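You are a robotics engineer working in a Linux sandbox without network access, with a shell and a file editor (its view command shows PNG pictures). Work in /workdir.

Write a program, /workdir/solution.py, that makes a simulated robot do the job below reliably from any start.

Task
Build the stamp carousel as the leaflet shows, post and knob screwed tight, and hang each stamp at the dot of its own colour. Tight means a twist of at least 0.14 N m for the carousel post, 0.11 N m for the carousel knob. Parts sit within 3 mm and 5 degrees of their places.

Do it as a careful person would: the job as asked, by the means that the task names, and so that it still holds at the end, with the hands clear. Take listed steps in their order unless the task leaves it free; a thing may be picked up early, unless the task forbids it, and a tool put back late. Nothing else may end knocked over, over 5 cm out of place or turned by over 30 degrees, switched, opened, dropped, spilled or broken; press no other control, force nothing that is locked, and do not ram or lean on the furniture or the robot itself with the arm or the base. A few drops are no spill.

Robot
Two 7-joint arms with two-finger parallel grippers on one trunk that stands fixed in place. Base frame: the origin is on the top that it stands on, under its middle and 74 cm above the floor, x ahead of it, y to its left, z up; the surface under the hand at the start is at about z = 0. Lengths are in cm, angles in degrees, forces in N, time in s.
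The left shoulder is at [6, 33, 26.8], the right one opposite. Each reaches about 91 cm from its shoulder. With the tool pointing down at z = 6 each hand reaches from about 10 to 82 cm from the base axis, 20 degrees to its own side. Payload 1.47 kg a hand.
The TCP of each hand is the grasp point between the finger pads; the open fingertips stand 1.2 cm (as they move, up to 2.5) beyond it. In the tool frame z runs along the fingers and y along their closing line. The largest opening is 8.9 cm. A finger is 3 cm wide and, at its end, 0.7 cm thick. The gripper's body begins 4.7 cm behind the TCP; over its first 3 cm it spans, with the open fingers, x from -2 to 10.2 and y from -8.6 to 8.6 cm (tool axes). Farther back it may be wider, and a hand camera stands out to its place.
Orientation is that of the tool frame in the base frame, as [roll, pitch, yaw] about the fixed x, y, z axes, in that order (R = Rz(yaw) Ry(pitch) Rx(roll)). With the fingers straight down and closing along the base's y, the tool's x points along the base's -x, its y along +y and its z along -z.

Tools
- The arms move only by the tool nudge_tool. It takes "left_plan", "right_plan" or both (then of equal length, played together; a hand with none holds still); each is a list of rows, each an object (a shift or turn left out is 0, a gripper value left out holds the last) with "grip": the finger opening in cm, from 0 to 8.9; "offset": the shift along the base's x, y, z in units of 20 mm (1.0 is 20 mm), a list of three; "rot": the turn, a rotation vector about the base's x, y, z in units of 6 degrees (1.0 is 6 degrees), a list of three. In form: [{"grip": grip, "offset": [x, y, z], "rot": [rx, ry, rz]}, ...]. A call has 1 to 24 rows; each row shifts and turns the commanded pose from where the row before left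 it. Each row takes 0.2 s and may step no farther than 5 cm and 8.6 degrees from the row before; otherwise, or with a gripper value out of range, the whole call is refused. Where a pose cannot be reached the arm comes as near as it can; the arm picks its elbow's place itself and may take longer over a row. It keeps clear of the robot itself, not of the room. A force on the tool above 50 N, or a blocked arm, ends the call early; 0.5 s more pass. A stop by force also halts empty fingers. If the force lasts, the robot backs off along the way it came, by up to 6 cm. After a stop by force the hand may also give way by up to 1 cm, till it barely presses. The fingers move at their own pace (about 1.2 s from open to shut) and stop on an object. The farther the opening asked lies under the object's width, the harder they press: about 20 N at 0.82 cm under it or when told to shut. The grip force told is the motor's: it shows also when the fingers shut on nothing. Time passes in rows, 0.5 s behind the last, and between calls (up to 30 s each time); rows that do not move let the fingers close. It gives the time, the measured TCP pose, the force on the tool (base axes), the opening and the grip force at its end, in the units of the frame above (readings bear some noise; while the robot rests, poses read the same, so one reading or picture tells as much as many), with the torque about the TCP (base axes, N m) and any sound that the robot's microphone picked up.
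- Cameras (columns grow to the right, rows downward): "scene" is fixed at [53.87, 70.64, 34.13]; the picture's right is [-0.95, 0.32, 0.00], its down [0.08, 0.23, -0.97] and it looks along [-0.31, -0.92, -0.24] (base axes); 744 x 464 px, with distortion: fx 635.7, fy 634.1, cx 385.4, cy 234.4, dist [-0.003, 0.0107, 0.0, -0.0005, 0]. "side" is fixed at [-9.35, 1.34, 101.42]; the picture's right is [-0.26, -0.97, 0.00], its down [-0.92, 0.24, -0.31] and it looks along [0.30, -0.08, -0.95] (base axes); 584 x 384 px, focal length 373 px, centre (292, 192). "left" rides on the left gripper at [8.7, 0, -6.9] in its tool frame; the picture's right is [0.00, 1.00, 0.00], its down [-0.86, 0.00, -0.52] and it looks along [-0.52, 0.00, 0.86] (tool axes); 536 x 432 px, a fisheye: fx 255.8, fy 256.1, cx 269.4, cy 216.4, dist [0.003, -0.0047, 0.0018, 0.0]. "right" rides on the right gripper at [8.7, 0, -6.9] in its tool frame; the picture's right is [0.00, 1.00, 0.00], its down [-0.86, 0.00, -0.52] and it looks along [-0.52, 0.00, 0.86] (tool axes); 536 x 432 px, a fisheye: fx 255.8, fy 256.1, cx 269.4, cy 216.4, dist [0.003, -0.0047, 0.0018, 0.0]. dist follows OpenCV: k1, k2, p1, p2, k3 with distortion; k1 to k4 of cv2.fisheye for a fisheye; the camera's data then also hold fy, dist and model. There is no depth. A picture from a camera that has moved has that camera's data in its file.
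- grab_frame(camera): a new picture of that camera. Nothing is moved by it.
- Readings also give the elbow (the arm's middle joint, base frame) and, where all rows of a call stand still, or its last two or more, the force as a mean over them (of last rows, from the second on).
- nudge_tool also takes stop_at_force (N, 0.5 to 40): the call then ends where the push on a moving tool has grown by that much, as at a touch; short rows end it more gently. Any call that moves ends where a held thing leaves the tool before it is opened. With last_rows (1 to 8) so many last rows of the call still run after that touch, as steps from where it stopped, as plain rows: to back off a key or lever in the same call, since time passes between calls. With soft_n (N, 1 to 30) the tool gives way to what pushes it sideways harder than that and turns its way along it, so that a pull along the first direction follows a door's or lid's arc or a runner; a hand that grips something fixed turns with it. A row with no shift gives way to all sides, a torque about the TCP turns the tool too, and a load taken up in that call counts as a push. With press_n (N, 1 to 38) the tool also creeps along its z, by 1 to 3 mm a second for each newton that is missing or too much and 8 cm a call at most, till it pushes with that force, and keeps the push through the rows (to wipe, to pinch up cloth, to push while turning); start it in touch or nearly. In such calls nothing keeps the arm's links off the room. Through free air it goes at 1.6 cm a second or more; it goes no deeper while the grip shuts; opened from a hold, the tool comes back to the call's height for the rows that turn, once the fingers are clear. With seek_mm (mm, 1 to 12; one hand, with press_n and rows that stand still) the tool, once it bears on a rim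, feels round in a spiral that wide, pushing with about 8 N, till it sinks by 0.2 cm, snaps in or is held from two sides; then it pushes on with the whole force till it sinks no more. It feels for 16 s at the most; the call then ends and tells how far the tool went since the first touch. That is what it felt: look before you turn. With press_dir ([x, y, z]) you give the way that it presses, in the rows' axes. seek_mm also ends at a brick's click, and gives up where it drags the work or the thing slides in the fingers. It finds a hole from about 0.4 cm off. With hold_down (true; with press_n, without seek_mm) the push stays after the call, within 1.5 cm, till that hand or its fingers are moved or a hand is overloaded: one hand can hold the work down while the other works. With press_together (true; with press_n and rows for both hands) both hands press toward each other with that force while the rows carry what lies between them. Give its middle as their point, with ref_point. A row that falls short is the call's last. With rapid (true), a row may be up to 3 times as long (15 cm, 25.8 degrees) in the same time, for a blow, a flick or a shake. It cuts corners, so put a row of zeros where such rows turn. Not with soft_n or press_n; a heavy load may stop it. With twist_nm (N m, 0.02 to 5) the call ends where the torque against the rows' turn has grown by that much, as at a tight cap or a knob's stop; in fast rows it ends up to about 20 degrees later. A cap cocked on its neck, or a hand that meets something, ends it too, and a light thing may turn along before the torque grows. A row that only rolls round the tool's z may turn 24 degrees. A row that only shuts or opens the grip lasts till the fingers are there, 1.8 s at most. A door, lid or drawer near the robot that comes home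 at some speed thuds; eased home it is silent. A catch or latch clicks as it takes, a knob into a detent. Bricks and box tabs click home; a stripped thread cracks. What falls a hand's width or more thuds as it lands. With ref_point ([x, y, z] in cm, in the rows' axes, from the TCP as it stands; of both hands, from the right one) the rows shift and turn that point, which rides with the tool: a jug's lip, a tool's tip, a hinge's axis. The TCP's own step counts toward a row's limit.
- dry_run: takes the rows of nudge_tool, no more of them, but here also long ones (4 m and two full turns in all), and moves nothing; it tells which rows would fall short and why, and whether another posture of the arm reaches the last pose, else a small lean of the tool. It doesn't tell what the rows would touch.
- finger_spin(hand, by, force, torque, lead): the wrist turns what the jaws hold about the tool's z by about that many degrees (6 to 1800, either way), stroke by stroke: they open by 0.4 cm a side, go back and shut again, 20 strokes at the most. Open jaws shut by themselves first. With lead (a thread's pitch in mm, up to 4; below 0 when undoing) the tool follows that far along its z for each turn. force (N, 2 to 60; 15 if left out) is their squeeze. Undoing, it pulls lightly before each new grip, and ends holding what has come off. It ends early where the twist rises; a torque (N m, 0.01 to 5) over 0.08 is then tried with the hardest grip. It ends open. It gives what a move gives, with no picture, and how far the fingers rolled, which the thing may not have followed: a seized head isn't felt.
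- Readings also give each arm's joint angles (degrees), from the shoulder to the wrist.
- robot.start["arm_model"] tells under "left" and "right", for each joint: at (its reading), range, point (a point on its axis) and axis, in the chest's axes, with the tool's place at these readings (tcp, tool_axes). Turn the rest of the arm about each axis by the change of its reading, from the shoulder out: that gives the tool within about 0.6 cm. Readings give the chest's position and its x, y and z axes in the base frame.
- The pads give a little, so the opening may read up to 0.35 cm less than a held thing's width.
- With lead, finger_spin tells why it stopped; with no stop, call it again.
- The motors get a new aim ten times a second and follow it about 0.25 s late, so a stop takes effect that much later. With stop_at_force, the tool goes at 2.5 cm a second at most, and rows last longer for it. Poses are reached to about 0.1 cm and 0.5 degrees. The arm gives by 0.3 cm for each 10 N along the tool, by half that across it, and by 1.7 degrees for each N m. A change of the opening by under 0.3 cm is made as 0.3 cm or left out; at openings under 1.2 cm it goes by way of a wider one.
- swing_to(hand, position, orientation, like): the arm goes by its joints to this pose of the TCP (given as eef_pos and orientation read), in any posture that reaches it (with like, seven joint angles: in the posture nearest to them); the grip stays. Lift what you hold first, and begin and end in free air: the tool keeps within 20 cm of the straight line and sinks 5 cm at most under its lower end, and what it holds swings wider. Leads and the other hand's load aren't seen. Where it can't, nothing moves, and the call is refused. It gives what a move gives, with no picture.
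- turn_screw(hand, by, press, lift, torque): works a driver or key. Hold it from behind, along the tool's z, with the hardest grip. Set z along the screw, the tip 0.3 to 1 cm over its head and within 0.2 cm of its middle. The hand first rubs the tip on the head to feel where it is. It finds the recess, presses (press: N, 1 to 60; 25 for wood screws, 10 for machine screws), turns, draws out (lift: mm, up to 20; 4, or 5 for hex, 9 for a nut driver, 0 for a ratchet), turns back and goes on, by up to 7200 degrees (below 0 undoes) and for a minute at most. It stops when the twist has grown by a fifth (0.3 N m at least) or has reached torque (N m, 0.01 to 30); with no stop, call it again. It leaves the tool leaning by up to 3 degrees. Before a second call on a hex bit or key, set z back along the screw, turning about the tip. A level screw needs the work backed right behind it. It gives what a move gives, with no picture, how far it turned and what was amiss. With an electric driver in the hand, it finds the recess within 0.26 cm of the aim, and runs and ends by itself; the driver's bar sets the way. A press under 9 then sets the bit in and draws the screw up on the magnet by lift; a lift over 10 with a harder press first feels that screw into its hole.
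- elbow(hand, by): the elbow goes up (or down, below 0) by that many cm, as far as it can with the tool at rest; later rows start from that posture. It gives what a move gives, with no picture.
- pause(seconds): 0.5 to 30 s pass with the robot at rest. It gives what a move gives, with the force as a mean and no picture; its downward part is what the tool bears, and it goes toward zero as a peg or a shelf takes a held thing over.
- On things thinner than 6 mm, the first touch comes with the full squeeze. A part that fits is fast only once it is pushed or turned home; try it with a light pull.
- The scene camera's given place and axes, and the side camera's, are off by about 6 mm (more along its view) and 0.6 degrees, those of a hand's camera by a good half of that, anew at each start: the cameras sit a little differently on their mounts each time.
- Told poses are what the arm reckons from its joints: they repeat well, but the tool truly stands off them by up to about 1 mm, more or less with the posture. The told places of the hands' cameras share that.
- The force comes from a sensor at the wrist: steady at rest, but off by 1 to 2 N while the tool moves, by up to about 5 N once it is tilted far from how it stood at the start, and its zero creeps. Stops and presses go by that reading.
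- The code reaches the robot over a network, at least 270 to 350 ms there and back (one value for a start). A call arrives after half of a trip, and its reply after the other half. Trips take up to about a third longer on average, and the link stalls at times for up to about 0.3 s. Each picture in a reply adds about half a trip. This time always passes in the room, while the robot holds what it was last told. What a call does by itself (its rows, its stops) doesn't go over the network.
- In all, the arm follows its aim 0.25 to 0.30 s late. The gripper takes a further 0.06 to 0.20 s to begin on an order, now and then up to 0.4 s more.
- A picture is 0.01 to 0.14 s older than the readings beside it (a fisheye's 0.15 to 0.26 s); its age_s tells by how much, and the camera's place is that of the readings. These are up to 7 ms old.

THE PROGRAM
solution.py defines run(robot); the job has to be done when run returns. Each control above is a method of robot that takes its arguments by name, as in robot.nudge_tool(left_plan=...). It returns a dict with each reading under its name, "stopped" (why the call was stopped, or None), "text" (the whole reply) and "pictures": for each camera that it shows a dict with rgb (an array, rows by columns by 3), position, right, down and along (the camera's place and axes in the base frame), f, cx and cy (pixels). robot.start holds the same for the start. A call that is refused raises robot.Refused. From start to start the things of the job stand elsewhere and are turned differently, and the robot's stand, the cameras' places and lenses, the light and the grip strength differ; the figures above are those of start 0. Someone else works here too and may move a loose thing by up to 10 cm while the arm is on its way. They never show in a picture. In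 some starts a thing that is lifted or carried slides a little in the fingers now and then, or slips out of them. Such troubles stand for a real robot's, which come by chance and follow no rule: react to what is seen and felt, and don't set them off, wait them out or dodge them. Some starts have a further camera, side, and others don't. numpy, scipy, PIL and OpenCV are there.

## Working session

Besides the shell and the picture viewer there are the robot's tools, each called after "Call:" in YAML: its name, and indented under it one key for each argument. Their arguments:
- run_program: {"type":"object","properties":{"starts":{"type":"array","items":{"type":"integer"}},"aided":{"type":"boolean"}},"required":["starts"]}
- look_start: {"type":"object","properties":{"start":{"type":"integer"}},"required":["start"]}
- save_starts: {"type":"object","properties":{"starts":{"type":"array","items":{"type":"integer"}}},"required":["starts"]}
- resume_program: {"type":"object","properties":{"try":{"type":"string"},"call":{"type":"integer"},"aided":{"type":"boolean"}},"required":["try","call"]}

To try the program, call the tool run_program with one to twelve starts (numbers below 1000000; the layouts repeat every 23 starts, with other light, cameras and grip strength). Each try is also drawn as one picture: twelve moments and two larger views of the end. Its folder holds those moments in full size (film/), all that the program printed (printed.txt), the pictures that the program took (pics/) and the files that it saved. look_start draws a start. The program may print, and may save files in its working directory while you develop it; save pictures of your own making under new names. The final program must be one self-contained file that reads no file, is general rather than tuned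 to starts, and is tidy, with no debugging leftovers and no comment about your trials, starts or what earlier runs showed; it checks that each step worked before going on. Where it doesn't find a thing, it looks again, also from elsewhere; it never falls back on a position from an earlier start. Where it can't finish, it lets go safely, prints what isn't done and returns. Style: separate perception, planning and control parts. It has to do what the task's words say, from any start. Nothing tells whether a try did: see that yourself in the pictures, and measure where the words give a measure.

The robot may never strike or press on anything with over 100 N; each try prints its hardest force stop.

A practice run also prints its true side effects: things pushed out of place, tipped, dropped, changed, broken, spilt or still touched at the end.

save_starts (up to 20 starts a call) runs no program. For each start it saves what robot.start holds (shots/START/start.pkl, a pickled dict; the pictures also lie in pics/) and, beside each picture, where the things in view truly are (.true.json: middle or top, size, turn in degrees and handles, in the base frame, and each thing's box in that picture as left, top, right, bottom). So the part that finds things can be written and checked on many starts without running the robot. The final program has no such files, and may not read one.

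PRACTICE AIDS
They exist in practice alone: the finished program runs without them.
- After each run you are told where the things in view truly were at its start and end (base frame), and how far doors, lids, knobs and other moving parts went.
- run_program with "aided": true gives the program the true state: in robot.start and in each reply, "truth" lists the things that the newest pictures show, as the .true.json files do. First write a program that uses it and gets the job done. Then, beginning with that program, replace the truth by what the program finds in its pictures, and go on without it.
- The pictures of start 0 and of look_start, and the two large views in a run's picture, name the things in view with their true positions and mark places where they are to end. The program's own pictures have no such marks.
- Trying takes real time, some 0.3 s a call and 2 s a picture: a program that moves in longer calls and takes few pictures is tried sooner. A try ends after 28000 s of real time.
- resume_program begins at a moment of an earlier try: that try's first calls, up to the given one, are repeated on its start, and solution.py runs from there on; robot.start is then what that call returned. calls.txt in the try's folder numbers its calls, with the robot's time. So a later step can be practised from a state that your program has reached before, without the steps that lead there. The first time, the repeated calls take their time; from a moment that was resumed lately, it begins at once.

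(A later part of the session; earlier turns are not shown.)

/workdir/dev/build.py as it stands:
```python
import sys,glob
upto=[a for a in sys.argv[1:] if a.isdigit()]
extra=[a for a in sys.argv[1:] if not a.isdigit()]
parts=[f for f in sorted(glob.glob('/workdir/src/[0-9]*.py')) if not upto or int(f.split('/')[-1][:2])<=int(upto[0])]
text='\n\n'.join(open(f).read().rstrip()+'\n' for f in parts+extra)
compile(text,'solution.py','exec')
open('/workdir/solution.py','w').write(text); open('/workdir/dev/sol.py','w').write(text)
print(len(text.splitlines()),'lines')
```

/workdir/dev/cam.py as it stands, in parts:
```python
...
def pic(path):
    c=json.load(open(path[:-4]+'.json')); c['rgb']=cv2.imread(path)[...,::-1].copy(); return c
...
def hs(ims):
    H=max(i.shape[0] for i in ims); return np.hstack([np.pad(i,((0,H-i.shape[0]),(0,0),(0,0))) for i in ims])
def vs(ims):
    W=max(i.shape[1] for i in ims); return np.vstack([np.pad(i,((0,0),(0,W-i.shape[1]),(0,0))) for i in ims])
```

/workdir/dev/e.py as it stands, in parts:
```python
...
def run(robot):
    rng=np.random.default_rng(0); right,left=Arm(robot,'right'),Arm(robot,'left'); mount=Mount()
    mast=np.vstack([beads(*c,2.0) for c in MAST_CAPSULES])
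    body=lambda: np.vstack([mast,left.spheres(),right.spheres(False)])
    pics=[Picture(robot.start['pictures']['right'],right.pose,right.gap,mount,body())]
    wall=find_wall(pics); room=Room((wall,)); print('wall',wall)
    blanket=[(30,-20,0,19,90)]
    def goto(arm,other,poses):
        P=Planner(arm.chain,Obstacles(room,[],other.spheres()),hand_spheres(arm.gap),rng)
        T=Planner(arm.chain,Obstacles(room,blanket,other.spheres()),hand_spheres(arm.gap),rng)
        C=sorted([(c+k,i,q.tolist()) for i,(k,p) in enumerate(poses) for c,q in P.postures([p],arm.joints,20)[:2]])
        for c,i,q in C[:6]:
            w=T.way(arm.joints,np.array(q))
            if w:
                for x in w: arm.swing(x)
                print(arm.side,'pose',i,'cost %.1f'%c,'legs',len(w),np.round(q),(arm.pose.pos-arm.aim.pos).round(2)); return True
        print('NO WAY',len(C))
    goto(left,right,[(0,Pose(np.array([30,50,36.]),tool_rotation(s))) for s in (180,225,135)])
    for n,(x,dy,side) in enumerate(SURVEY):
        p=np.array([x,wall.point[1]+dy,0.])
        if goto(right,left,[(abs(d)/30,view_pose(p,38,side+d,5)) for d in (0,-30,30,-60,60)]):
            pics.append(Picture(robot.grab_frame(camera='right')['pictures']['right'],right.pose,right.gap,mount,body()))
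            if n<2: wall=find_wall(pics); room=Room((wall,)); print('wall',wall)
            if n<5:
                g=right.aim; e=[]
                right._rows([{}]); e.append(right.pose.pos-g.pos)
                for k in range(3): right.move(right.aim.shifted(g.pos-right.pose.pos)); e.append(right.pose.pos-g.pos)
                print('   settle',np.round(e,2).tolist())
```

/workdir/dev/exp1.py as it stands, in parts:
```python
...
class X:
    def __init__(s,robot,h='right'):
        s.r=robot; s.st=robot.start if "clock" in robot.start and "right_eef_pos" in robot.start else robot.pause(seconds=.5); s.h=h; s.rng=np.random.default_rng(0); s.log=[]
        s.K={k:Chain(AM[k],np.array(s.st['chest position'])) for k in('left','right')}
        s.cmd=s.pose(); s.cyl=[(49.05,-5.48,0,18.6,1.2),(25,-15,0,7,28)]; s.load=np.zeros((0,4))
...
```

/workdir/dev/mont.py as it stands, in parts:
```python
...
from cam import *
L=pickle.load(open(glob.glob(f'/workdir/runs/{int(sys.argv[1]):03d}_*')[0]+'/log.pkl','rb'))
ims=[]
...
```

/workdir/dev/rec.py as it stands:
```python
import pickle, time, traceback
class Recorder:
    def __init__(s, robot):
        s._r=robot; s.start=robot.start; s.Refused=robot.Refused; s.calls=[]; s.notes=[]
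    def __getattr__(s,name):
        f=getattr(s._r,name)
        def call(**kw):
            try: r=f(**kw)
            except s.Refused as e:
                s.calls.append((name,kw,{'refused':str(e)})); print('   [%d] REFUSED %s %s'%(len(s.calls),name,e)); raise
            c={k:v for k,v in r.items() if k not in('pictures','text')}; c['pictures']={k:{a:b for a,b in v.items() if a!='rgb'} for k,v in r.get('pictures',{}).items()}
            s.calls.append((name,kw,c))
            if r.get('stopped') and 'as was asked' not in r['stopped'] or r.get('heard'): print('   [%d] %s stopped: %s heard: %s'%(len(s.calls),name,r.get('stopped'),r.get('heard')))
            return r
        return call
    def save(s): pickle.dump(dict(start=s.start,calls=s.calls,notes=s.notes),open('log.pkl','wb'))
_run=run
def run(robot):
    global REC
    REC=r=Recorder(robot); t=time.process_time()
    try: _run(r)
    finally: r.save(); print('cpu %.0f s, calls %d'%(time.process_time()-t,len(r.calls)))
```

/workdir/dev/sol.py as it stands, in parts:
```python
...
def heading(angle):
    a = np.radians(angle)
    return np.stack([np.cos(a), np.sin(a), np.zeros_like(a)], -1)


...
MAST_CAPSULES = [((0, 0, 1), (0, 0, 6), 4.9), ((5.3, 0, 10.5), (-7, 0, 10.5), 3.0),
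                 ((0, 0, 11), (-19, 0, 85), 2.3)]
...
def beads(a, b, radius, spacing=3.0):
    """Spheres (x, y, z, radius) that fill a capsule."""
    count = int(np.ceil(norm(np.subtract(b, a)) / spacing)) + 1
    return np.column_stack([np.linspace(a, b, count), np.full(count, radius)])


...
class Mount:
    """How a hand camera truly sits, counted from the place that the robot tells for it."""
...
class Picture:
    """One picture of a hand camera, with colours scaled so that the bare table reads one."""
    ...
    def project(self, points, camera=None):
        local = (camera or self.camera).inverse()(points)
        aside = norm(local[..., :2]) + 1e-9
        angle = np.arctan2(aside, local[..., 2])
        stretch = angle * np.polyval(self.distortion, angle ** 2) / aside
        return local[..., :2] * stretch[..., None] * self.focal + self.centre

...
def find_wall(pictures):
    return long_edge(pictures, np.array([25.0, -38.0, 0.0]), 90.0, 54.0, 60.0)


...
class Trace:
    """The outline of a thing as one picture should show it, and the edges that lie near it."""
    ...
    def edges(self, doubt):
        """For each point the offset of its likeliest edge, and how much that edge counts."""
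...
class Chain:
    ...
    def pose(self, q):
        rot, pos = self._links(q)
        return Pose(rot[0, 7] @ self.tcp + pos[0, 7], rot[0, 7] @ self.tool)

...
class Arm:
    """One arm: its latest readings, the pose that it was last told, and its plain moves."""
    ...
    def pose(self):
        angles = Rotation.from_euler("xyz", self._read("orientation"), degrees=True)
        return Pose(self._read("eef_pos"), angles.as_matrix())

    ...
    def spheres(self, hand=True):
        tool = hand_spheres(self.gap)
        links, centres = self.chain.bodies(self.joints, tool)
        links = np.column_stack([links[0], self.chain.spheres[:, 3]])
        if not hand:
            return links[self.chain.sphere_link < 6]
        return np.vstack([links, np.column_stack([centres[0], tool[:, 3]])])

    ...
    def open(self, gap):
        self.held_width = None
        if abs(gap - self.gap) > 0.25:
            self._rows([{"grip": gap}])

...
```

```bash
cd /workdir && python3 - <<'EOF'
import re
s=open('dev/e.py').read()
i=s.index("            if n<5:")
s=s[:i]
s=s.replace("; print('wall',wall)\n","\n").replace("                print(arm.side,'pose',i,'cost %.1f'%c,'legs',len(w),np.round(q),(arm.pose.pos-arm.aim.pos).round(2)); return True","                return True")
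open('dev/e.py','w').write(s)
EOF
python3 dev/build.py dev/e.py dev/rec.py
cat > dev/pv.py <<'EOF'
import sys; sys.path.insert(0,'/workdir/dev')
import pickle,glob,os,time
from cam import hs,vs,truth,start
from sol import *
np.set_printoptions(precision=2,suppress=True,linewidth=200)
class Fake:
    def __init__(s,start): s.start=start
def folder(n,s=None): return sorted(glob.glob(f'/workdir/runs/{n:03d}_start{"*" if s is None else s}'))[0]
def load(d,mount=None,first=True,only=None):
    "pictures of a run; each has .call"
    L=pickle.load(open(d+'/log.pkl','rb')); S=L['start']; mount=mount or Mount()
    r,l=Arm(Fake(S),'right'),Arm(Fake(S),'left'); mast=np.vstack([beads(*c,2.0) for c in MAST_CAPSULES])
    files=[f for f in sorted(glob.glob(d+'/pics/*_right.png'),key=lambda f:int(os.path.basename(f).split('_')[0])) if int(os.path.basename(f).split('_')[0])>0]
    out=[]; k=0
    def add(data,i):
        p=Picture(data,r.pose,r.gap,mount,np.vstack([mast,l.spheres(),r.spheres(False)])); p.call=i; out.append(p)
    if first and 'right' in S.get('pictures',{}): add(S['pictures']['right'],0)
    for i,(name,kw,c) in enumerate(L['calls'],1):
        if 'right_eef_pos' in c: r.reading=l.reading=c
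        if 'right' in c.get('pictures',{}):
            if only is None or only(i): add(dict(c['pictures']['right'],rgb=cv2.imread(files[k])[...,::-1]),i)
            k+=1
    return out,L
def bgr(pic,gain=170): return np.clip(pic.rgb[...,::-1]*gain,0,255).astype(np.uint8)
def draw(pic,things,others=(),zoom=4,size=None,at=None,gain=170,text=None):
    im=bgr(pic,gain)
    tr=[Trace(t,pic,[o for o in list(things)+list(others) if o is not t],3) for t in things]
    px=np.vstack([t.pixels for t in tr]+[np.zeros((0,2))])
    if size is None: c=pic.size/2; size=pic.size
    else: c=pic.project(np.array(at,float)) if at is not None else (px.min(0)+px.max(0))/2 if len(px) else pic.size/2
    size=np.broadcast_to(size,2); o=np.round(c-size/2)
    M=np.array([[zoom,0,-o[0]*zoom],[0,zoom,-o[1]*zoom]],float)
    im=cv2.warpAffine(im,M,tuple(int(a*zoom) for a in size),flags=cv2.INTER_CUBIC)
    for t in tr:
        if not len(t.points): continue
        off,w=t.edges(.8)
        for p,k in zip(t.pixels,w): cv2.circle(im,tuple(int(v) for v in (p-o)*zoom*8),9 if zoom>2 else 5,(0,255,0) if k>.4 else (0,0,255),-1,cv2.LINE_AA,3)
    if text is not None: cv2.putText(im,str(text),(4,16),0,.55,(0,255,255),2)
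    return im
def sheet(ims,n,name='a'): cv2.imwrite(f'/workdir/v/{name}.png',vs([hs(ims[i:i+n]) for i in range(0,len(ims),n)]))
EOF
ls runs/018_start15/pics | head -4; python3 - <<'EOF'
import sys; sys.path.insert(0,'/workdir/dev')
from pv import *
P,L=load(folder(18,15)); w=find_wall(P); print(w); ims=[]
for p in P:
    im=bgr(p); im[p.depth<500]//=2
    for q in p.project(w.point+np.linspace(-25,25,30)[:,None]*heading(w.facing+90)): cv2.circle(im,tuple(q.astype(int)),1,(0,0,255),-1)
    ims.append(im)
sheet(ims,4)
EOF
```

```text
1002 lines
000_left.json
000_left.png
000_right.json
000_right.png
Line(point=array([ 25.  , -89.25,   0.  ]), facing=np.float64(90.5))
```

View /workdir/v/a.png

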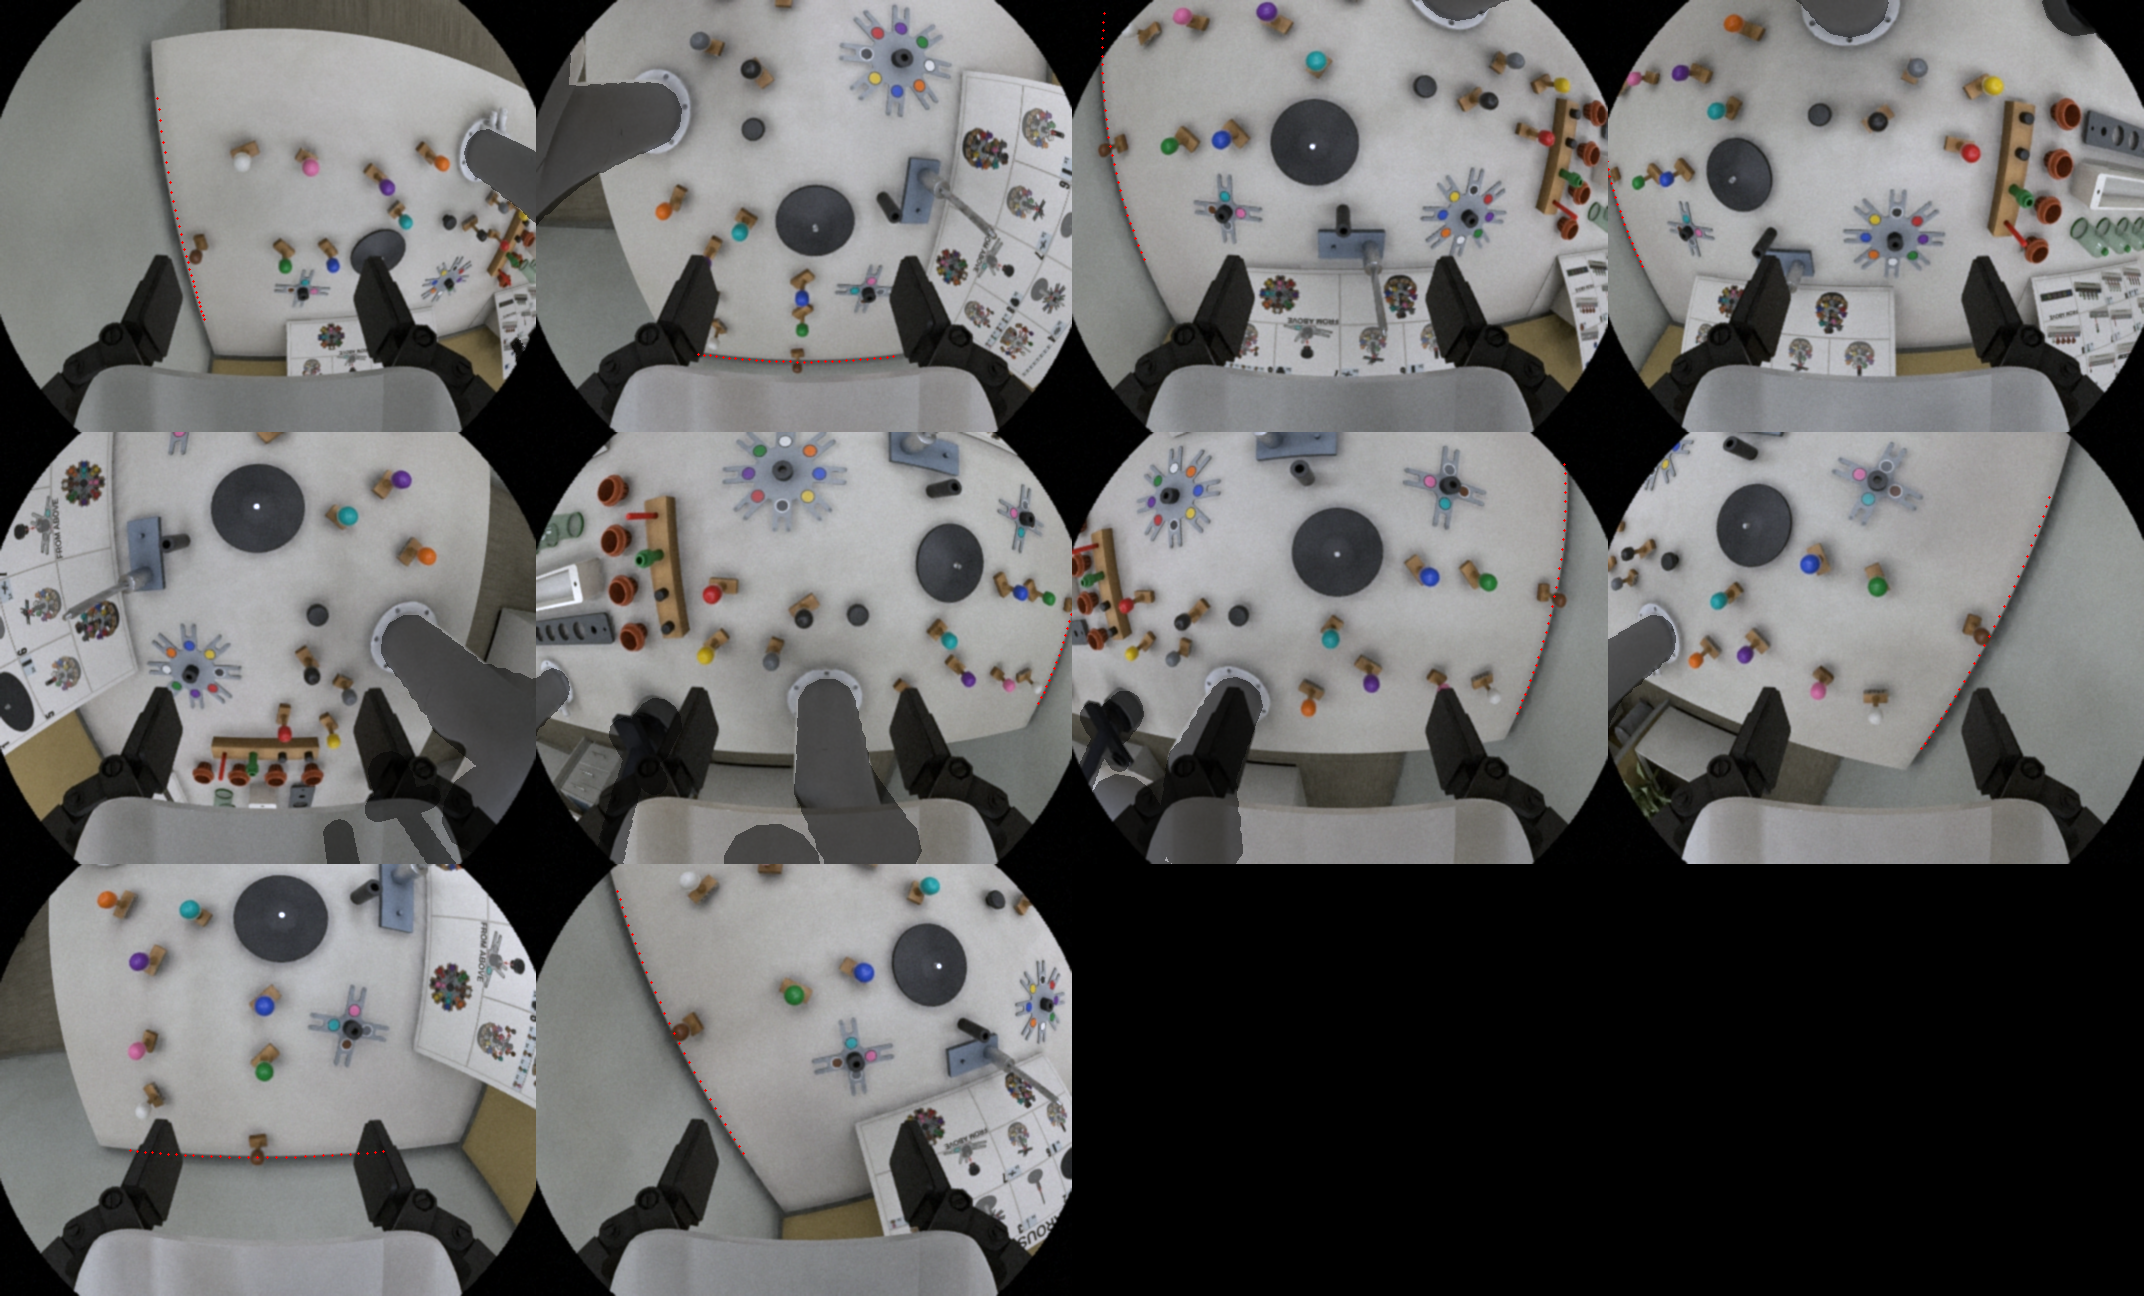

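Call:
run_program:
  starts: [0,1,2,3,4,5,6,7,8,9,11]

```text
start 0: the program ran to its end; ended at 37 s after 19 calls; force stops 0; side effects: none; picture: runs/019_start0/film.png
truly, at the start (base frame, cm): carousel foot middle [36.2, -13.7, 1.4], turned -167.0 degrees; spacer tube middle [50.0, -21.6, 3.1], turned 51.0 degrees; large fork disc middle [42.9, 8.7, 1.1], turned -83.0 degrees; black knob stamp middle [30.0, 7.7, 3.4], turned 59.0 degrees; yellow knob stamp middle [15.8, 18.9, 3.4], turned -64.0 degrees; blue knob stamp middle [35.1, -25.2, 3.4], turned -2.0 degrees; orange knob stamp middle [21.8, 1.6, 3.4], turned -119.0 degrees; white knob stamp middle [20.0, -36.1, 3.4], turned -61.0 degrees; green knob stamp middle [41.0, -28.3, 3.4], turned -12.0 degrees; purple knob stamp middle [21.3, -21.3, 3.4], turned -135.0 degrees; red knob stamp middle [29.3, 16.4, 3.4], turned 70.0 degrees; small fork disc middle [43.5, -39.8, 1.1], turned -89.0 degrees; pink knob stamp middle [27.0, -35.1, 3.1], turned 7.0 degrees; teal knob stamp middle [19.0, -4.3, 3.1], turned 63.0 degrees; brown knob stamp middle [27.7, -40.1, 3.1], turned -174.0 degrees; grey knob stamp middle [8.2, 1.1, 3.1], turned -20.0 degrees
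truly, at the end (base frame, cm): carousel foot middle [36.2, -13.7, 1.4], turned -167.0 degrees; spacer tube middle [50.0, -21.6, 3.1], turned 51.0 degrees; large fork disc middle [42.9, 8.7, 1.1], turned -83.0 degrees; black knob stamp middle [30.0, 7.7, 3.4], turned 59.0 degrees; yellow knob stamp middle [15.8, 18.9, 3.4], turned -64.0 degrees; blue knob stamp middle [35.1, -25.2, 3.4], turned -2.0 degrees; orange knob stamp middle [21.8, 1.6, 3.4], turned -119.0 degrees; white knob stamp middle [20.0, -36.1, 3.4], turned -61.0 degrees; green knob stamp middle [41.0, -28.3, 3.4], turned -12.0 degrees; purple knob stamp middle [21.3, -21.3, 3.4], turned -135.0 degrees; red knob stamp middle [29.3, 16.4, 3.4], turned 70.0 degrees; small fork disc middle [43.5, -39.8, 1.1], turned -89.0 degrees; pink knob stamp middle [27.0, -35.1, 3.1], turned 7.0 degrees; teal knob stamp middle [19.0, -4.3, 3.1], turned 63.0 degrees; brown knob stamp middle [27.7, -40.1, 3.1], turned -174.0 degrees; grey knob stamp middle [8.2, 1.1, 3.1], turned -20.0 degrees
cpu 1 s, calls 19

start 1: the program ran to its end; ended at 32 s after 19 calls; force stops 0; side effects: none; picture: runs/019_start1/film.png
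truly, at the start (base frame, cm): carousel foot middle [31.1, -3.7, 1.4], turned -89.0 degrees; spacer tube middle [43.9, -8.7, 3.1], turned 58.0 degrees; large fork disc middle [40.5, 18.0, 1.1], turned -93.0 degrees; black knob stamp middle [27.9, 16.6, 3.4], turned -80.0 degrees; yellow knob stamp middle [16.9, 21.1, 3.4], turned 117.0 degrees; blue knob stamp middle [23.1, -15.9, 3.4], turned -93.0 degrees; orange knob stamp middle [14.7, -3.5, 3.4], turned -25.0 degrees; white knob stamp middle [6.5, -22.9, 3.4], turned 131.0 degrees; green knob stamp middle [29.0, -14.3, 3.4], turned -79.0 degrees; purple knob stamp middle [15.1, -10.8, 3.4], turned -44.0 degrees; red knob stamp middle [22.6, 24.9, 3.4], turned 76.0 degrees; small fork disc middle [44.6, -22.7, 1.1], turned 94.0 degrees; pink knob stamp middle [32.8, -20.5, 3.1], turned 123.0 degrees; teal knob stamp middle [17.6, 4.1, 3.1], turned -54.0 degrees; brown knob stamp middle [21.8, -29.2, 3.1], turned -129.0 degrees; grey knob stamp middle [9.7, 9.6, 3.1], turned -51.0 degrees
truly, at the end (base frame, cm): carousel foot middle [31.1, -3.7, 1.4], turned -89.0 degrees; spacer tube middle [43.9, -8.7, 3.1], turned 58.0 degrees; large fork disc middle [40.5, 18.0, 1.1], turned -93.0 degrees; black knob stamp middle [27.9, 16.6, 3.4], turned -80.0 degrees; yellow knob stamp middle [16.9, 21.1, 3.4], turned 117.0 degrees; blue knob stamp middle [23.1, -15.9, 3.4], turned -93.0 degrees; orange knob stamp middle [14.7, -3.5, 3.4], turned -25.0 degrees; white knob stamp middle [6.5, -22.9, 3.4], turned 131.0 degrees; green knob stamp middle [29.0, -14.3, 3.4], turned -79.0 degrees; purple knob stamp middle [15.1, -10.8, 3.4], turned -44.0 degrees; red knob stamp middle [22.6, 24.9, 3.4], turned 76.0 degrees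; small fork disc middle [44.6, -22.7, 1.1], turned 94.0 degrees; pink knob stamp middle [32.8, -20.5, 3.1], turned 123.0 degrees; teal knob stamp middle [17.6, 4.1, 3.1], turned -54.0 degrees; brown knob stamp middle [21.8, -29.2, 3.1], turned -129.0 degrees; grey knob stamp middle [9.7, 9.6, 3.1], turned -51.0 degrees
cpu 1 s, calls 19

start 2: the program ran to its end; ended at 34 s after 19 calls; force stops 0; side effects: none; picture: runs/019_start2/film.png
truly, at the start (base frame, cm): carousel foot middle [32.8, -4.4, 1.4], turned -90.0 degrees; spacer tube middle [14.2, -14.6, 3.1], turned 59.0 degrees; large fork disc middle [40.4, 12.7, 1.1], turned -93.0 degrees; black knob stamp middle [25.2, 15.8, 3.4], turned 174.0 degrees; yellow knob stamp middle [18.9, 18.3, 3.4], turned -107.0 degrees; blue knob stamp middle [27.5, -17.7, 3.4], turned 95.0 degrees; orange knob stamp middle [8.9, 10.4, 3.4], turned -27.0 degrees; white knob stamp middle [25.5, -36.7, 3.4], turned 162.0 degrees; green knob stamp middle [19.8, -11.9, 3.4], turned -61.0 degrees; purple knob stamp middle [6.4, -13.9, 3.4], turned -131.0 degrees; red knob stamp middle [25.3, 22.7, 3.4], turned -116.0 degrees; small fork disc middle [38.8, -21.9, 1.1], turned -92.0 degrees; pink knob stamp middle [18.7, -25.4, 3.1], turned -69.0 degrees; teal knob stamp middle [27.1, 9.6, 3.1], turned -121.0 degrees; brown knob stamp middle [33.9, -33.5, 3.1], turned -78.0 degrees; grey knob stamp middle [5.2, 16.1, 3.1], turned -159.0 degrees
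truly, at the end (base frame, cm): carousel foot middle [32.8, -4.4, 1.4], turned -90.0 degrees; spacer tube middle [14.2, -14.6, 3.1], turned 59.0 degrees; large fork disc middle [40.4, 12.7, 1.1], turned -93.0 degrees; black knob stamp middle [25.2, 15.8, 3.4], turned 174.0 degrees; yellow knob stamp middle [18.9, 18.3, 3.4], turned -107.0 degrees; blue knob stamp middle [27.5, -17.7, 3.4], turned 95.0 degrees; orange knob stamp middle [8.9, 10.4, 3.4], turned -27.0 degrees; white knob stamp middle [25.5, -36.7, 3.4], turned 162.0 degrees; green knob stamp middle [19.8, -11.9, 3.4], turned -61.0 degrees; purple knob stamp middle [6.4, -13.9, 3.4], turned -131.0 degrees; red knob stamp middle [25.3, 22.7, 3.4], turned -116.0 degrees; small fork disc middle [38.8, -21.9, 1.1], turned -92.0 degrees; pink knob stamp middle [18.7, -25.4, 3.1], turned -69.0 degrees; teal knob stamp middle [27.1, 9.6, 3.1], turned -121.0 degrees; brown knob stamp middle [33.9, -33.5, 3.1], turned -78.0 degrees; grey knob stamp middle [5.2, 16.1, 3.1], turned -159.0 degrees
cpu 1 s, calls 19

start 3: the program ran to its end; ended at 39 s after 19 calls; force stops 0; side effects: none; picture: runs/019_start3/film.png
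truly, at the start (base frame, cm): carousel foot middle [33.7, -24.8, 1.4], turned -95.0 degrees; spacer tube middle [45.3, -28.1, 4.3], turned -122.0 degrees; large fork disc middle [43.4, -5.6, 1.1], turned -91.0 degrees; black knob stamp middle [26.1, -4.4, 3.4], turned -16.0 degrees; yellow knob stamp middle [14.4, 3.9, 3.4], turned 28.0 degrees; blue knob stamp middle [28.8, -35.9, 3.4], turned -87.0 degrees; orange knob stamp middle [17.3, -18.9, 3.4], turned 129.0 degrees; white knob stamp middle [4.8, -45.2, 3.4], turned -10.0 degrees; green knob stamp middle [21.2, -42.9, 3.4], turned -76.0 degrees; purple knob stamp middle [21.1, -35.4, 3.4], turned 32.0 degrees; red knob stamp middle [23.7, 5.3, 3.4], turned 114.0 degrees; small fork disc middle [44.3, -42.2, 1.1], turned -111.0 degrees; pink knob stamp middle [24.1, -54.0, 3.1], turned 72.0 degrees; teal knob stamp middle [26.7, -14.1, 3.1], turned -103.0 degrees; brown knob stamp middle [29.0, -43.3, 3.1], turned 55.0 degrees; grey knob stamp middle [8.6, -20.7, 3.1], turned 148.0 degrees
truly, at the end (base frame, cm): carousel foot middle [33.7, -24.8, 1.4], turned -95.0 degrees; spacer tube middle [45.3, -28.1, 4.3], turned -122.0 degrees; large fork disc middle [43.4, -5.6, 1.1], turned -91.0 degrees; black knob stamp middle [26.1, -4.4, 3.4], turned -16.0 degrees; yellow knob stamp middle [14.4, 3.9, 3.4], turned 28.0 degrees; blue knob stamp middle [28.8, -35.9, 3.4], turned -87.0 degrees; orange knob stamp middle [17.3, -18.9, 3.4], turned 129.0 degrees; white knob stamp middle [4.8, -45.2, 3.4], turned -10.0 degrees; green knob stamp middle [21.2, -42.9, 3.4], turned -76.0 degrees; purple knob stamp middle [21.1, -35.4, 3.4], turned 32.0 degrees; red knob stamp middle [23.7, 5.3, 3.4], turned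 114.0 degrees; small fork disc middle [44.3, -42.2, 1.1], turned -111.0 degrees; pink knob stamp middle [24.1, -54.0, 3.1], turned 72.0 degrees; teal knob stamp middle [26.7, -14.1, 3.1], turned -103.0 degrees; brown knob stamp middle [29.0, -43.3, 3.1], turned 55.0 degrees; grey knob stamp middle [8.6, -20.7, 3.1], turned 148.0 degrees
cpu 1 s, calls 19

start 4: the program ran to its end; ended at 40 s after 19 calls; force stops 0; side effects: none; picture: runs/019_start4/film.png
truly, at the start (base frame, cm): carousel foot middle [36.6, -21.4, 1.4], turned 12.0 degrees; spacer tube middle [17.5, -31.2, 3.1], turned 65.0 degrees; large fork disc middle [38.7, -0.2, 1.1], turned 179.0 degrees; black knob stamp middle [26.5, -1.7, 3.4], turned -72.0 degrees; yellow knob stamp middle [13.8, -0.6, 3.4], turned 74.0 degrees; blue knob stamp middle [26.9, -37.8, 3.4], turned -27.0 degrees; orange knob stamp middle [9.5, -13.8, 3.4], turned 153.0 degrees; white knob stamp middle [27.5, -57.3, 3.4], turned -77.0 degrees; green knob stamp middle [28.9, -44.1, 3.4], turned 163.0 degrees; purple knob stamp middle [15.2, -41.3, 3.4], turned -72.0 degrees; red knob stamp middle [24.4, 4.7, 3.4], turned -111.0 degrees; small fork disc middle [43.7, -36.9, 1.1], turned -92.0 degrees; pink knob stamp middle [26.9, -49.5, 3.1], turned -10.0 degrees; teal knob stamp middle [19.2, -13.9, 3.1], turned 159.0 degrees; brown knob stamp middle [42.0, -50.2, 3.1], turned -92.0 degrees; grey knob stamp middle [24.6, -10.5, 3.1], turned 115.0 degrees
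truly, at the end (base frame, cm): carousel foot middle [36.6, -21.4, 1.4], turned 12.0 degrees; spacer tube middle [17.5, -31.2, 3.1], turned 65.0 degrees; large fork disc middle [38.7, -0.2, 1.1], turned 179.0 degrees; black knob stamp middle [26.5, -1.7, 3.4], turned -72.0 degrees; yellow knob stamp middle [13.8, -0.6, 3.4], turned 74.0 degrees; blue knob stamp middle [26.9, -37.8, 3.4], turned -27.0 degrees; orange knob stamp middle [9.5, -13.8, 3.4], turned 153.0 degrees; white knob stamp middle [27.5, -57.3, 3.4], turned -77.0 degrees; green knob stamp middle [28.9, -44.1, 3.4], turned 163.0 degrees; purple knob stamp middle [15.2, -41.3, 3.4], turned -72.0 degrees; red knob stamp middle [24.4, 4.7, 3.4], turned -111.0 degrees; small fork disc middle [43.7, -36.9, 1.1], turned -92.0 degrees; pink knob stamp middle [26.9, -49.5, 3.1], turned -10.0 degrees; teal knob stamp middle [19.2, -13.9, 3.1], turned 159.0 degrees; brown knob stamp middle [42.0, -50.2, 3.1], turned -92.0 degrees; grey knob stamp middle [24.6, -10.5, 3.1], turned 115.0 degrees
cpu 1 s, calls 19

start 5: the program ran to its end; ended at 36 s after 19 calls; force stops 0; side effects: none; picture: runs/019_start5/film.png
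truly, at the start (base frame, cm): carousel foot middle [35.4, -10.0, 1.4], turned -102.0 degrees; spacer tube middle [46.0, -33.9, 3.1], turned -142.0 degrees; large fork disc middle [41.8, 10.8, 1.1], turned -95.0 degrees; black knob stamp middle [18.0, 3.6, 3.4], turned 9.0 degrees; yellow knob stamp middle [25.4, 11.1, 3.4], turned -150.0 degrees; blue knob stamp middle [22.7, -9.8, 3.4], turned -77.0 degrees; orange knob stamp middle [24.2, 0.9, 3.4], turned 177.0 degrees; white knob stamp middle [28.1, -44.0, 3.4], turned -156.0 degrees; green knob stamp middle [29.6, -27.6, 3.4], turned -94.0 degrees; purple knob stamp middle [22.2, -23.6, 3.4], turned -21.0 degrees; red knob stamp middle [19.2, 20.5, 3.4], turned 53.0 degrees; small fork disc middle [41.4, -24.8, 1.1], turned -90.0 degrees; pink knob stamp middle [28.6, -34.1, 3.1], turned -178.0 degrees; teal knob stamp middle [19.6, -4.3, 3.1], turned -16.0 degrees; brown knob stamp middle [22.5, -39.6, 3.1], turned -86.0 degrees; grey knob stamp middle [12.4, 7.1, 3.1], turned 162.0 degrees
truly, at the end (base frame, cm): carousel foot middle [35.4, -10.0, 1.4], turned -102.0 degrees; spacer tube middle [46.0, -33.9, 3.1], turned -142.0 degrees; large fork disc middle [41.8, 10.8, 1.1], turned -95.0 degrees; black knob stamp middle [18.0, 3.6, 3.4], turned 9.0 degrees; yellow knob stamp middle [25.4, 11.1, 3.4], turned -150.0 degrees; blue knob stamp middle [22.7, -9.8, 3.4], turned -77.0 degrees; orange knob stamp middle [24.2, 0.9, 3.4], turned 177.0 degrees; white knob stamp middle [28.1, -44.0, 3.4], turned -156.0 degrees; green knob stamp middle [29.6, -27.6, 3.4], turned -94.0 degrees; purple knob stamp middle [22.2, -23.6, 3.4], turned -21.0 degrees; red knob stamp middle [19.2, 20.5, 3.4], turned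 53.0 degrees; small fork disc middle [41.4, -24.8, 1.1], turned -90.0 degrees; pink knob stamp middle [28.6, -34.1, 3.1], turned -178.0 degrees; teal knob stamp middle [19.6, -4.3, 3.1], turned -16.0 degrees; brown knob stamp middle [22.5, -39.6, 3.1], turned -86.0 degrees; grey knob stamp middle [12.4, 7.1, 3.1], turned 162.0 degrees
cpu 1 s, calls 19

start 6: the program ran to its end; ended at 36 s after 19 calls; force stops 0; side effects: none; picture: runs/019_start6/film.png
truly, at the start (base frame, cm): carousel foot middle [25.7, -4.2, 1.4], turned -70.0 degrees; spacer tube middle [38.3, 1.0, 3.1], turned -80.0 degrees; large fork disc middle [36.9, 16.8, 1.1], turned 3.0 degrees; black knob stamp middle [19.8, 8.0, 3.4], turned -85.0 degrees; yellow knob stamp middle [8.6, 17.7, 3.4], turned 81.0 degrees; blue knob stamp middle [24.0, -17.1, 3.4], turned 37.0 degrees; orange knob stamp middle [10.9, 6.1, 3.4], turned -47.0 degrees; white knob stamp middle [26.6, -39.6, 3.4], turned -179.0 degrees; green knob stamp middle [39.2, -11.5, 3.4], turned -100.0 degrees; purple knob stamp middle [8.6, -13.1, 3.4], turned -140.0 degrees; red knob stamp middle [16.5, 22.8, 3.4], turned 92.0 degrees; small fork disc middle [43.1, -24.2, 1.1], turned -36.0 degrees; pink knob stamp middle [27.7, -25.3, 3.1], turned -120.0 degrees; teal knob stamp middle [25.4, 7.4, 3.1], turned -88.0 degrees; brown knob stamp middle [13.7, -27.8, 3.1], turned -85.0 degrees; grey knob stamp middle [16.4, 17.1, 3.1], turned -113.0 degrees
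truly, at the end (base frame, cm): carousel foot middle [25.7, -4.2, 1.4], turned -70.0 degrees; spacer tube middle [38.3, 1.0, 3.1], turned -80.0 degrees; large fork disc middle [36.9, 16.8, 1.1], turned 3.0 degrees; black knob stamp middle [19.8, 8.0, 3.4], turned -85.0 degrees; yellow knob stamp middle [8.6, 17.7, 3.4], turned 81.0 degrees; blue knob stamp middle [24.0, -17.1, 3.4], turned 37.0 degrees; orange knob stamp middle [10.9, 6.1, 3.4], turned -47.0 degrees; white knob stamp middle [26.6, -39.6, 3.4], turned -179.0 degrees; green knob stamp middle [39.2, -11.5, 3.4], turned -100.0 degrees; purple knob stamp middle [8.6, -13.1, 3.4], turned -140.0 degrees; red knob stamp middle [16.5, 22.8, 3.4], turned 92.0 degrees; small fork disc middle [43.1, -24.2, 1.1], turned -36.0 degrees; pink knob stamp middle [27.7, -25.3, 3.1], turned -120.0 degrees; teal knob stamp middle [25.4, 7.4, 3.1], turned -88.0 degrees; brown knob stamp middle [13.7, -27.8, 3.1], turned -85.0 degrees; grey knob stamp middle [16.4, 17.1, 3.1], turned -113.0 degrees
cpu 1 s, calls 19

start 7: the program ran to its end; ended at 44 s after 20 calls; force stops 0; side effects: none; picture: runs/019_start7/film.png
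truly, at the start (base frame, cm): carousel foot middle [31.1, -24.7, 1.4], turned -91.0 degrees; spacer tube middle [21.1, -16.9, 3.1], turned 14.0 degrees; large fork disc middle [41.5, -4.0, 1.1], turned -93.0 degrees; black knob stamp middle [27.7, -1.8, 3.4], turned -116.0 degrees; yellow knob stamp middle [10.9, 0.5, 3.4], turned -98.0 degrees; blue knob stamp middle [30.4, -34.5, 3.4], turned -92.0 degrees; orange knob stamp middle [8.9, -21.4, 3.4], turned -154.0 degrees; white knob stamp middle [11.1, -45.5, 3.4], turned -83.0 degrees; green knob stamp middle [27.7, -46.4, 3.4], turned -84.0 degrees; purple knob stamp middle [21.7, -35.3, 3.4], turned 61.0 degrees; red knob stamp middle [19.3, -4.9, 3.4], turned -82.0 degrees; small fork disc middle [40.1, -43.5, 1.1], turned 1.0 degrees; pink knob stamp middle [25.5, -40.9, 3.1], turned 7.0 degrees; teal knob stamp middle [16.5, -15.0, 3.1], turned 31.0 degrees; brown knob stamp middle [21.0, -50.9, 3.1], turned -116.0 degrees; grey knob stamp middle [28.4, 4.4, 3.1], turned 40.0 degrees
truly, at the end (base frame, cm): carousel foot middle [31.1, -24.7, 1.4], turned -91.0 degrees; spacer tube middle [21.1, -16.9, 3.1], turned 14.0 degrees; large fork disc middle [41.5, -4.0, 1.1], turned -93.0 degrees; black knob stamp middle [27.7, -1.8, 3.4], turned -116.0 degrees; yellow knob stamp middle [10.9, 0.5, 3.4], turned -98.0 degrees; blue knob stamp middle [30.4, -34.5, 3.4], turned -92.0 degrees; orange knob stamp middle [8.9, -21.4, 3.4], turned -154.0 degrees; white knob stamp middle [11.1, -45.5, 3.4], turned -83.0 degrees; green knob stamp middle [27.7, -46.4, 3.4], turned -84.0 degrees; purple knob stamp middle [21.7, -35.3, 3.4], turned 61.0 degrees; red knob stamp middle [19.3, -4.9, 3.4], turned -82.0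 degrees; small fork disc middle [40.1, -43.5, 1.1], turned 1.0 degrees; pink knob stamp middle [25.5, -40.9, 3.1], turned 7.0 degrees; teal knob stamp middle [16.5, -15.0, 3.1], turned 31.0 degrees; brown knob stamp middle [21.0, -50.9, 3.1], turned -116.0 degrees; grey knob stamp middle [28.4, 4.4, 3.1], turned 40.0 degrees
cpu 1 s, calls 20

start 8: the program ran to its end; ended at 37 s after 19 calls; force stops 0; side effects: none; picture: runs/019_start8/film.png
truly, at the start (base frame, cm): carousel foot middle [33.4, -11.1, 1.4], turned -86.0 degrees; spacer tube middle [42.4, -8.1, 3.1], turned -37.0 degrees; large fork disc middle [40.9, 6.3, 1.1], turned -87.0 degrees; black knob stamp middle [22.2, 10.3, 3.4], turned -89.0 degrees; yellow knob stamp middle [18.8, 16.9, 3.4], turned -25.0 degrees; blue knob stamp middle [21.4, -15.1, 3.4], turned 145.0 degrees; orange knob stamp middle [16.8, -1.6, 3.4], turned -27.0 degrees; white knob stamp middle [14.3, -39.9, 3.4], turned 38.0 degrees; green knob stamp middle [27.5, -31.8, 3.4], turned -60.0 degrees; purple knob stamp middle [28.2, -24.0, 3.4], turned 170.0 degrees; red knob stamp middle [27.8, 13.4, 3.4], turned 169.0 degrees; small fork disc middle [42.4, -28.6, 1.1], turned -127.0 degrees; pink knob stamp middle [13.8, -24.0, 3.1], turned 51.0 degrees; teal knob stamp middle [23.7, 0.9, 3.1], turned -79.0 degrees; brown knob stamp middle [20.3, -41.5, 3.1], turned -90.0 degrees; grey knob stamp middle [10.7, 3.7, 3.1], turned 137.0 degrees
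truly, at the end (base frame, cm): carousel foot middle [33.4, -11.1, 1.4], turned -86.0 degrees; spacer tube middle [42.4, -8.1, 3.1], turned -37.0 degrees; large fork disc middle [40.9, 6.3, 1.1], turned -87.0 degrees; black knob stamp middle [22.2, 10.3, 3.4], turned -89.0 degrees; yellow knob stamp middle [18.8, 16.9, 3.4], turned -25.0 degrees; blue knob stamp middle [21.4, -15.1, 3.4], turned 145.0 degrees; orange knob stamp middle [16.8, -1.6, 3.4], turned -27.0 degrees; white knob stamp middle [14.3, -39.9, 3.4], turned 38.0 degrees; green knob stamp middle [27.5, -31.8, 3.4], turned -60.0 degrees; purple knob stamp middle [28.2, -24.0, 3.4], turned 170.0 degrees; red knob stamp middle [27.8, 13.4, 3.4], turned 169.0 degrees; small fork disc middle [42.4, -28.6, 1.1], turned -127.0 degrees; pink knob stamp middle [13.8, -24.0, 3.1], turned 51.0 degrees; teal knob stamp middle [23.7, 0.9, 3.1], turned -79.0 degrees; brown knob stamp middle [20.3, -41.5, 3.1], turned -90.0 degrees; grey knob stamp middle [10.7, 3.7, 3.1], turned 137.0 degrees
cpu 1 s, calls 19

start 9: the program ran to its end; ended at 36 s after 19 calls; force stops 0; side effects: none; picture: runs/019_start9/film.png
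truly, at the start (base frame, cm): carousel foot middle [32.3, -9.4, 1.4], turned -97.0 degrees; spacer tube middle [20.7, -5.7, 3.1], turned 77.0 degrees; large fork disc middle [39.5, 7.4, 1.1], turned -88.0 degrees; black knob stamp middle [21.8, 10.7, 3.4], turned -122.0 degrees; yellow knob stamp middle [24.6, 17.5, 3.4], turned 48.0 degrees; blue knob stamp middle [30.2, -21.8, 3.4], turned -81.0 degrees; orange knob stamp middle [17.3, 1.8, 3.4], turned -174.0 degrees; white knob stamp middle [23.1, -23.8, 3.4], turned 159.0 degrees; green knob stamp middle [28.3, -30.5, 3.4], turned -22.0 degrees; purple knob stamp middle [9.5, -15.8, 3.4], turned -160.0 degrees; red knob stamp middle [32.7, 21.0, 3.4], turned 113.0 degrees; small fork disc middle [42.2, -31.9, 1.1], turned -113.0 degrees; pink knob stamp middle [4.5, -18.7, 3.1], turned -96.0 degrees; teal knob stamp middle [27.0, 4.8, 3.1], turned 65.0 degrees; brown knob stamp middle [29.2, -38.4, 3.1], turned 96.0 degrees; grey knob stamp middle [10.5, 4.3, 3.1], turned 169.0 degrees
truly, at the end (base frame, cm): carousel foot middle [32.3, -9.4, 1.4], turned -97.0 degrees; spacer tube middle [20.7, -5.7, 3.1], turned 77.0 degrees; large fork disc middle [39.5, 7.4, 1.1], turned -88.0 degrees; black knob stamp middle [21.8, 10.7, 3.4], turned -122.0 degrees; yellow knob stamp middle [24.6, 17.5, 3.4], turned 48.0 degrees; blue knob stamp middle [30.2, -21.8, 3.4], turned -81.0 degrees; orange knob stamp middle [17.3, 1.8, 3.4], turned -174.0 degrees; white knob stamp middle [23.1, -23.8, 3.4], turned 159.0 degrees; green knob stamp middle [28.3, -30.5, 3.4], turned -22.0 degrees; purple knob stamp middle [9.5, -15.8, 3.4], turned -160.0 degrees; red knob stamp middle [32.7, 21.0, 3.4], turned 113.0 degrees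; small fork disc middle [42.2, -31.9, 1.1], turned -113.0 degrees; pink knob stamp middle [4.5, -18.7, 3.1], turned -96.0 degrees; teal knob stamp middle [27.0, 4.8, 3.1], turned 65.0 degrees; brown knob stamp middle [29.2, -38.4, 3.1], turned 96.0 degrees; grey knob stamp middle [10.5, 4.3, 3.1], turned 169.0 degrees
cpu 1 s, calls 19

start 11: the program ran to its end; ended at 45 s after 19 calls; force stops 0; side effects: none; picture: runs/019_start11/film.png
truly, at the start (base frame, cm): carousel foot middle [28.8, -32.9, 1.4], turned -95.0 degrees; spacer tube middle [24.6, -42.8, 3.1], turned 116.0 degrees; large fork disc middle [41.8, -13.8, 1.1], turned -91.0 degrees; black knob stamp middle [27.0, -7.8, 3.4], turned -162.0 degrees; yellow knob stamp middle [14.0, -18.5, 3.4], turned -93.0 degrees; blue knob stamp middle [39.6, -43.7, 3.4], turned -71.0 degrees; orange knob stamp middle [13.7, -24.4, 3.4], turned 109.0 degrees; white knob stamp middle [7.3, -55.7, 3.4], turned 70.0 degrees; green knob stamp middle [26.7, -57.1, 3.4], turned -59.0 degrees; purple knob stamp middle [13.1, -42.1, 3.4], turned -41.0 degrees; red knob stamp middle [42.6, -0.7, 3.4], turned -59.0 degrees; small fork disc middle [43.9, -57.6, 1.1], turned 72.0 degrees; pink knob stamp middle [19.4, -48.8, 3.1], turned -170.0 degrees; teal knob stamp middle [28.1, -21.5, 3.1], turned -79.0 degrees; brown knob stamp middle [24.6, -63.5, 3.1], turned 163.0 degrees; grey knob stamp middle [24.4, -14.3, 3.1], turned -113.0 degrees
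truly, at the end (base frame, cm): carousel foot middle [28.8, -32.9, 1.4], turned -95.0 degrees; spacer tube middle [24.6, -42.8, 3.1], turned 116.0 degrees; large fork disc middle [41.8, -13.8, 1.1], turned -91.0 degrees; black knob stamp middle [27.0, -7.8, 3.4], turned -162.0 degrees; yellow knob stamp middle [14.0, -18.5, 3.4], turned -93.0 degrees; blue knob stamp middle [39.6, -43.7, 3.4], turned -71.0 degrees; orange knob stamp middle [13.7, -24.4, 3.4], turned 109.0 degrees; white knob stamp middle [7.3, -55.7, 3.4], turned 70.0 degrees; green knob stamp middle [26.7, -57.1, 3.4], turned -59.0 degrees; purple knob stamp middle [13.1, -42.1, 3.4], turned -41.0 degrees; red knob stamp middle [42.6, -0.7, 3.4], turned -59.0 degrees; small fork disc middle [43.9, -57.6, 1.1], turned 72.0 degrees; pink knob stamp middle [19.4, -48.8, 3.1], turned -170.0 degrees; teal knob stamp middle [28.1, -21.5, 3.1], turned -79.0 degrees; brown knob stamp middle [24.6, -63.5, 3.1], turned 163.0 degrees; grey knob stamp middle [24.4, -14.3, 3.1], turned -113.0 degrees
cpu 1 s, calls 19
```

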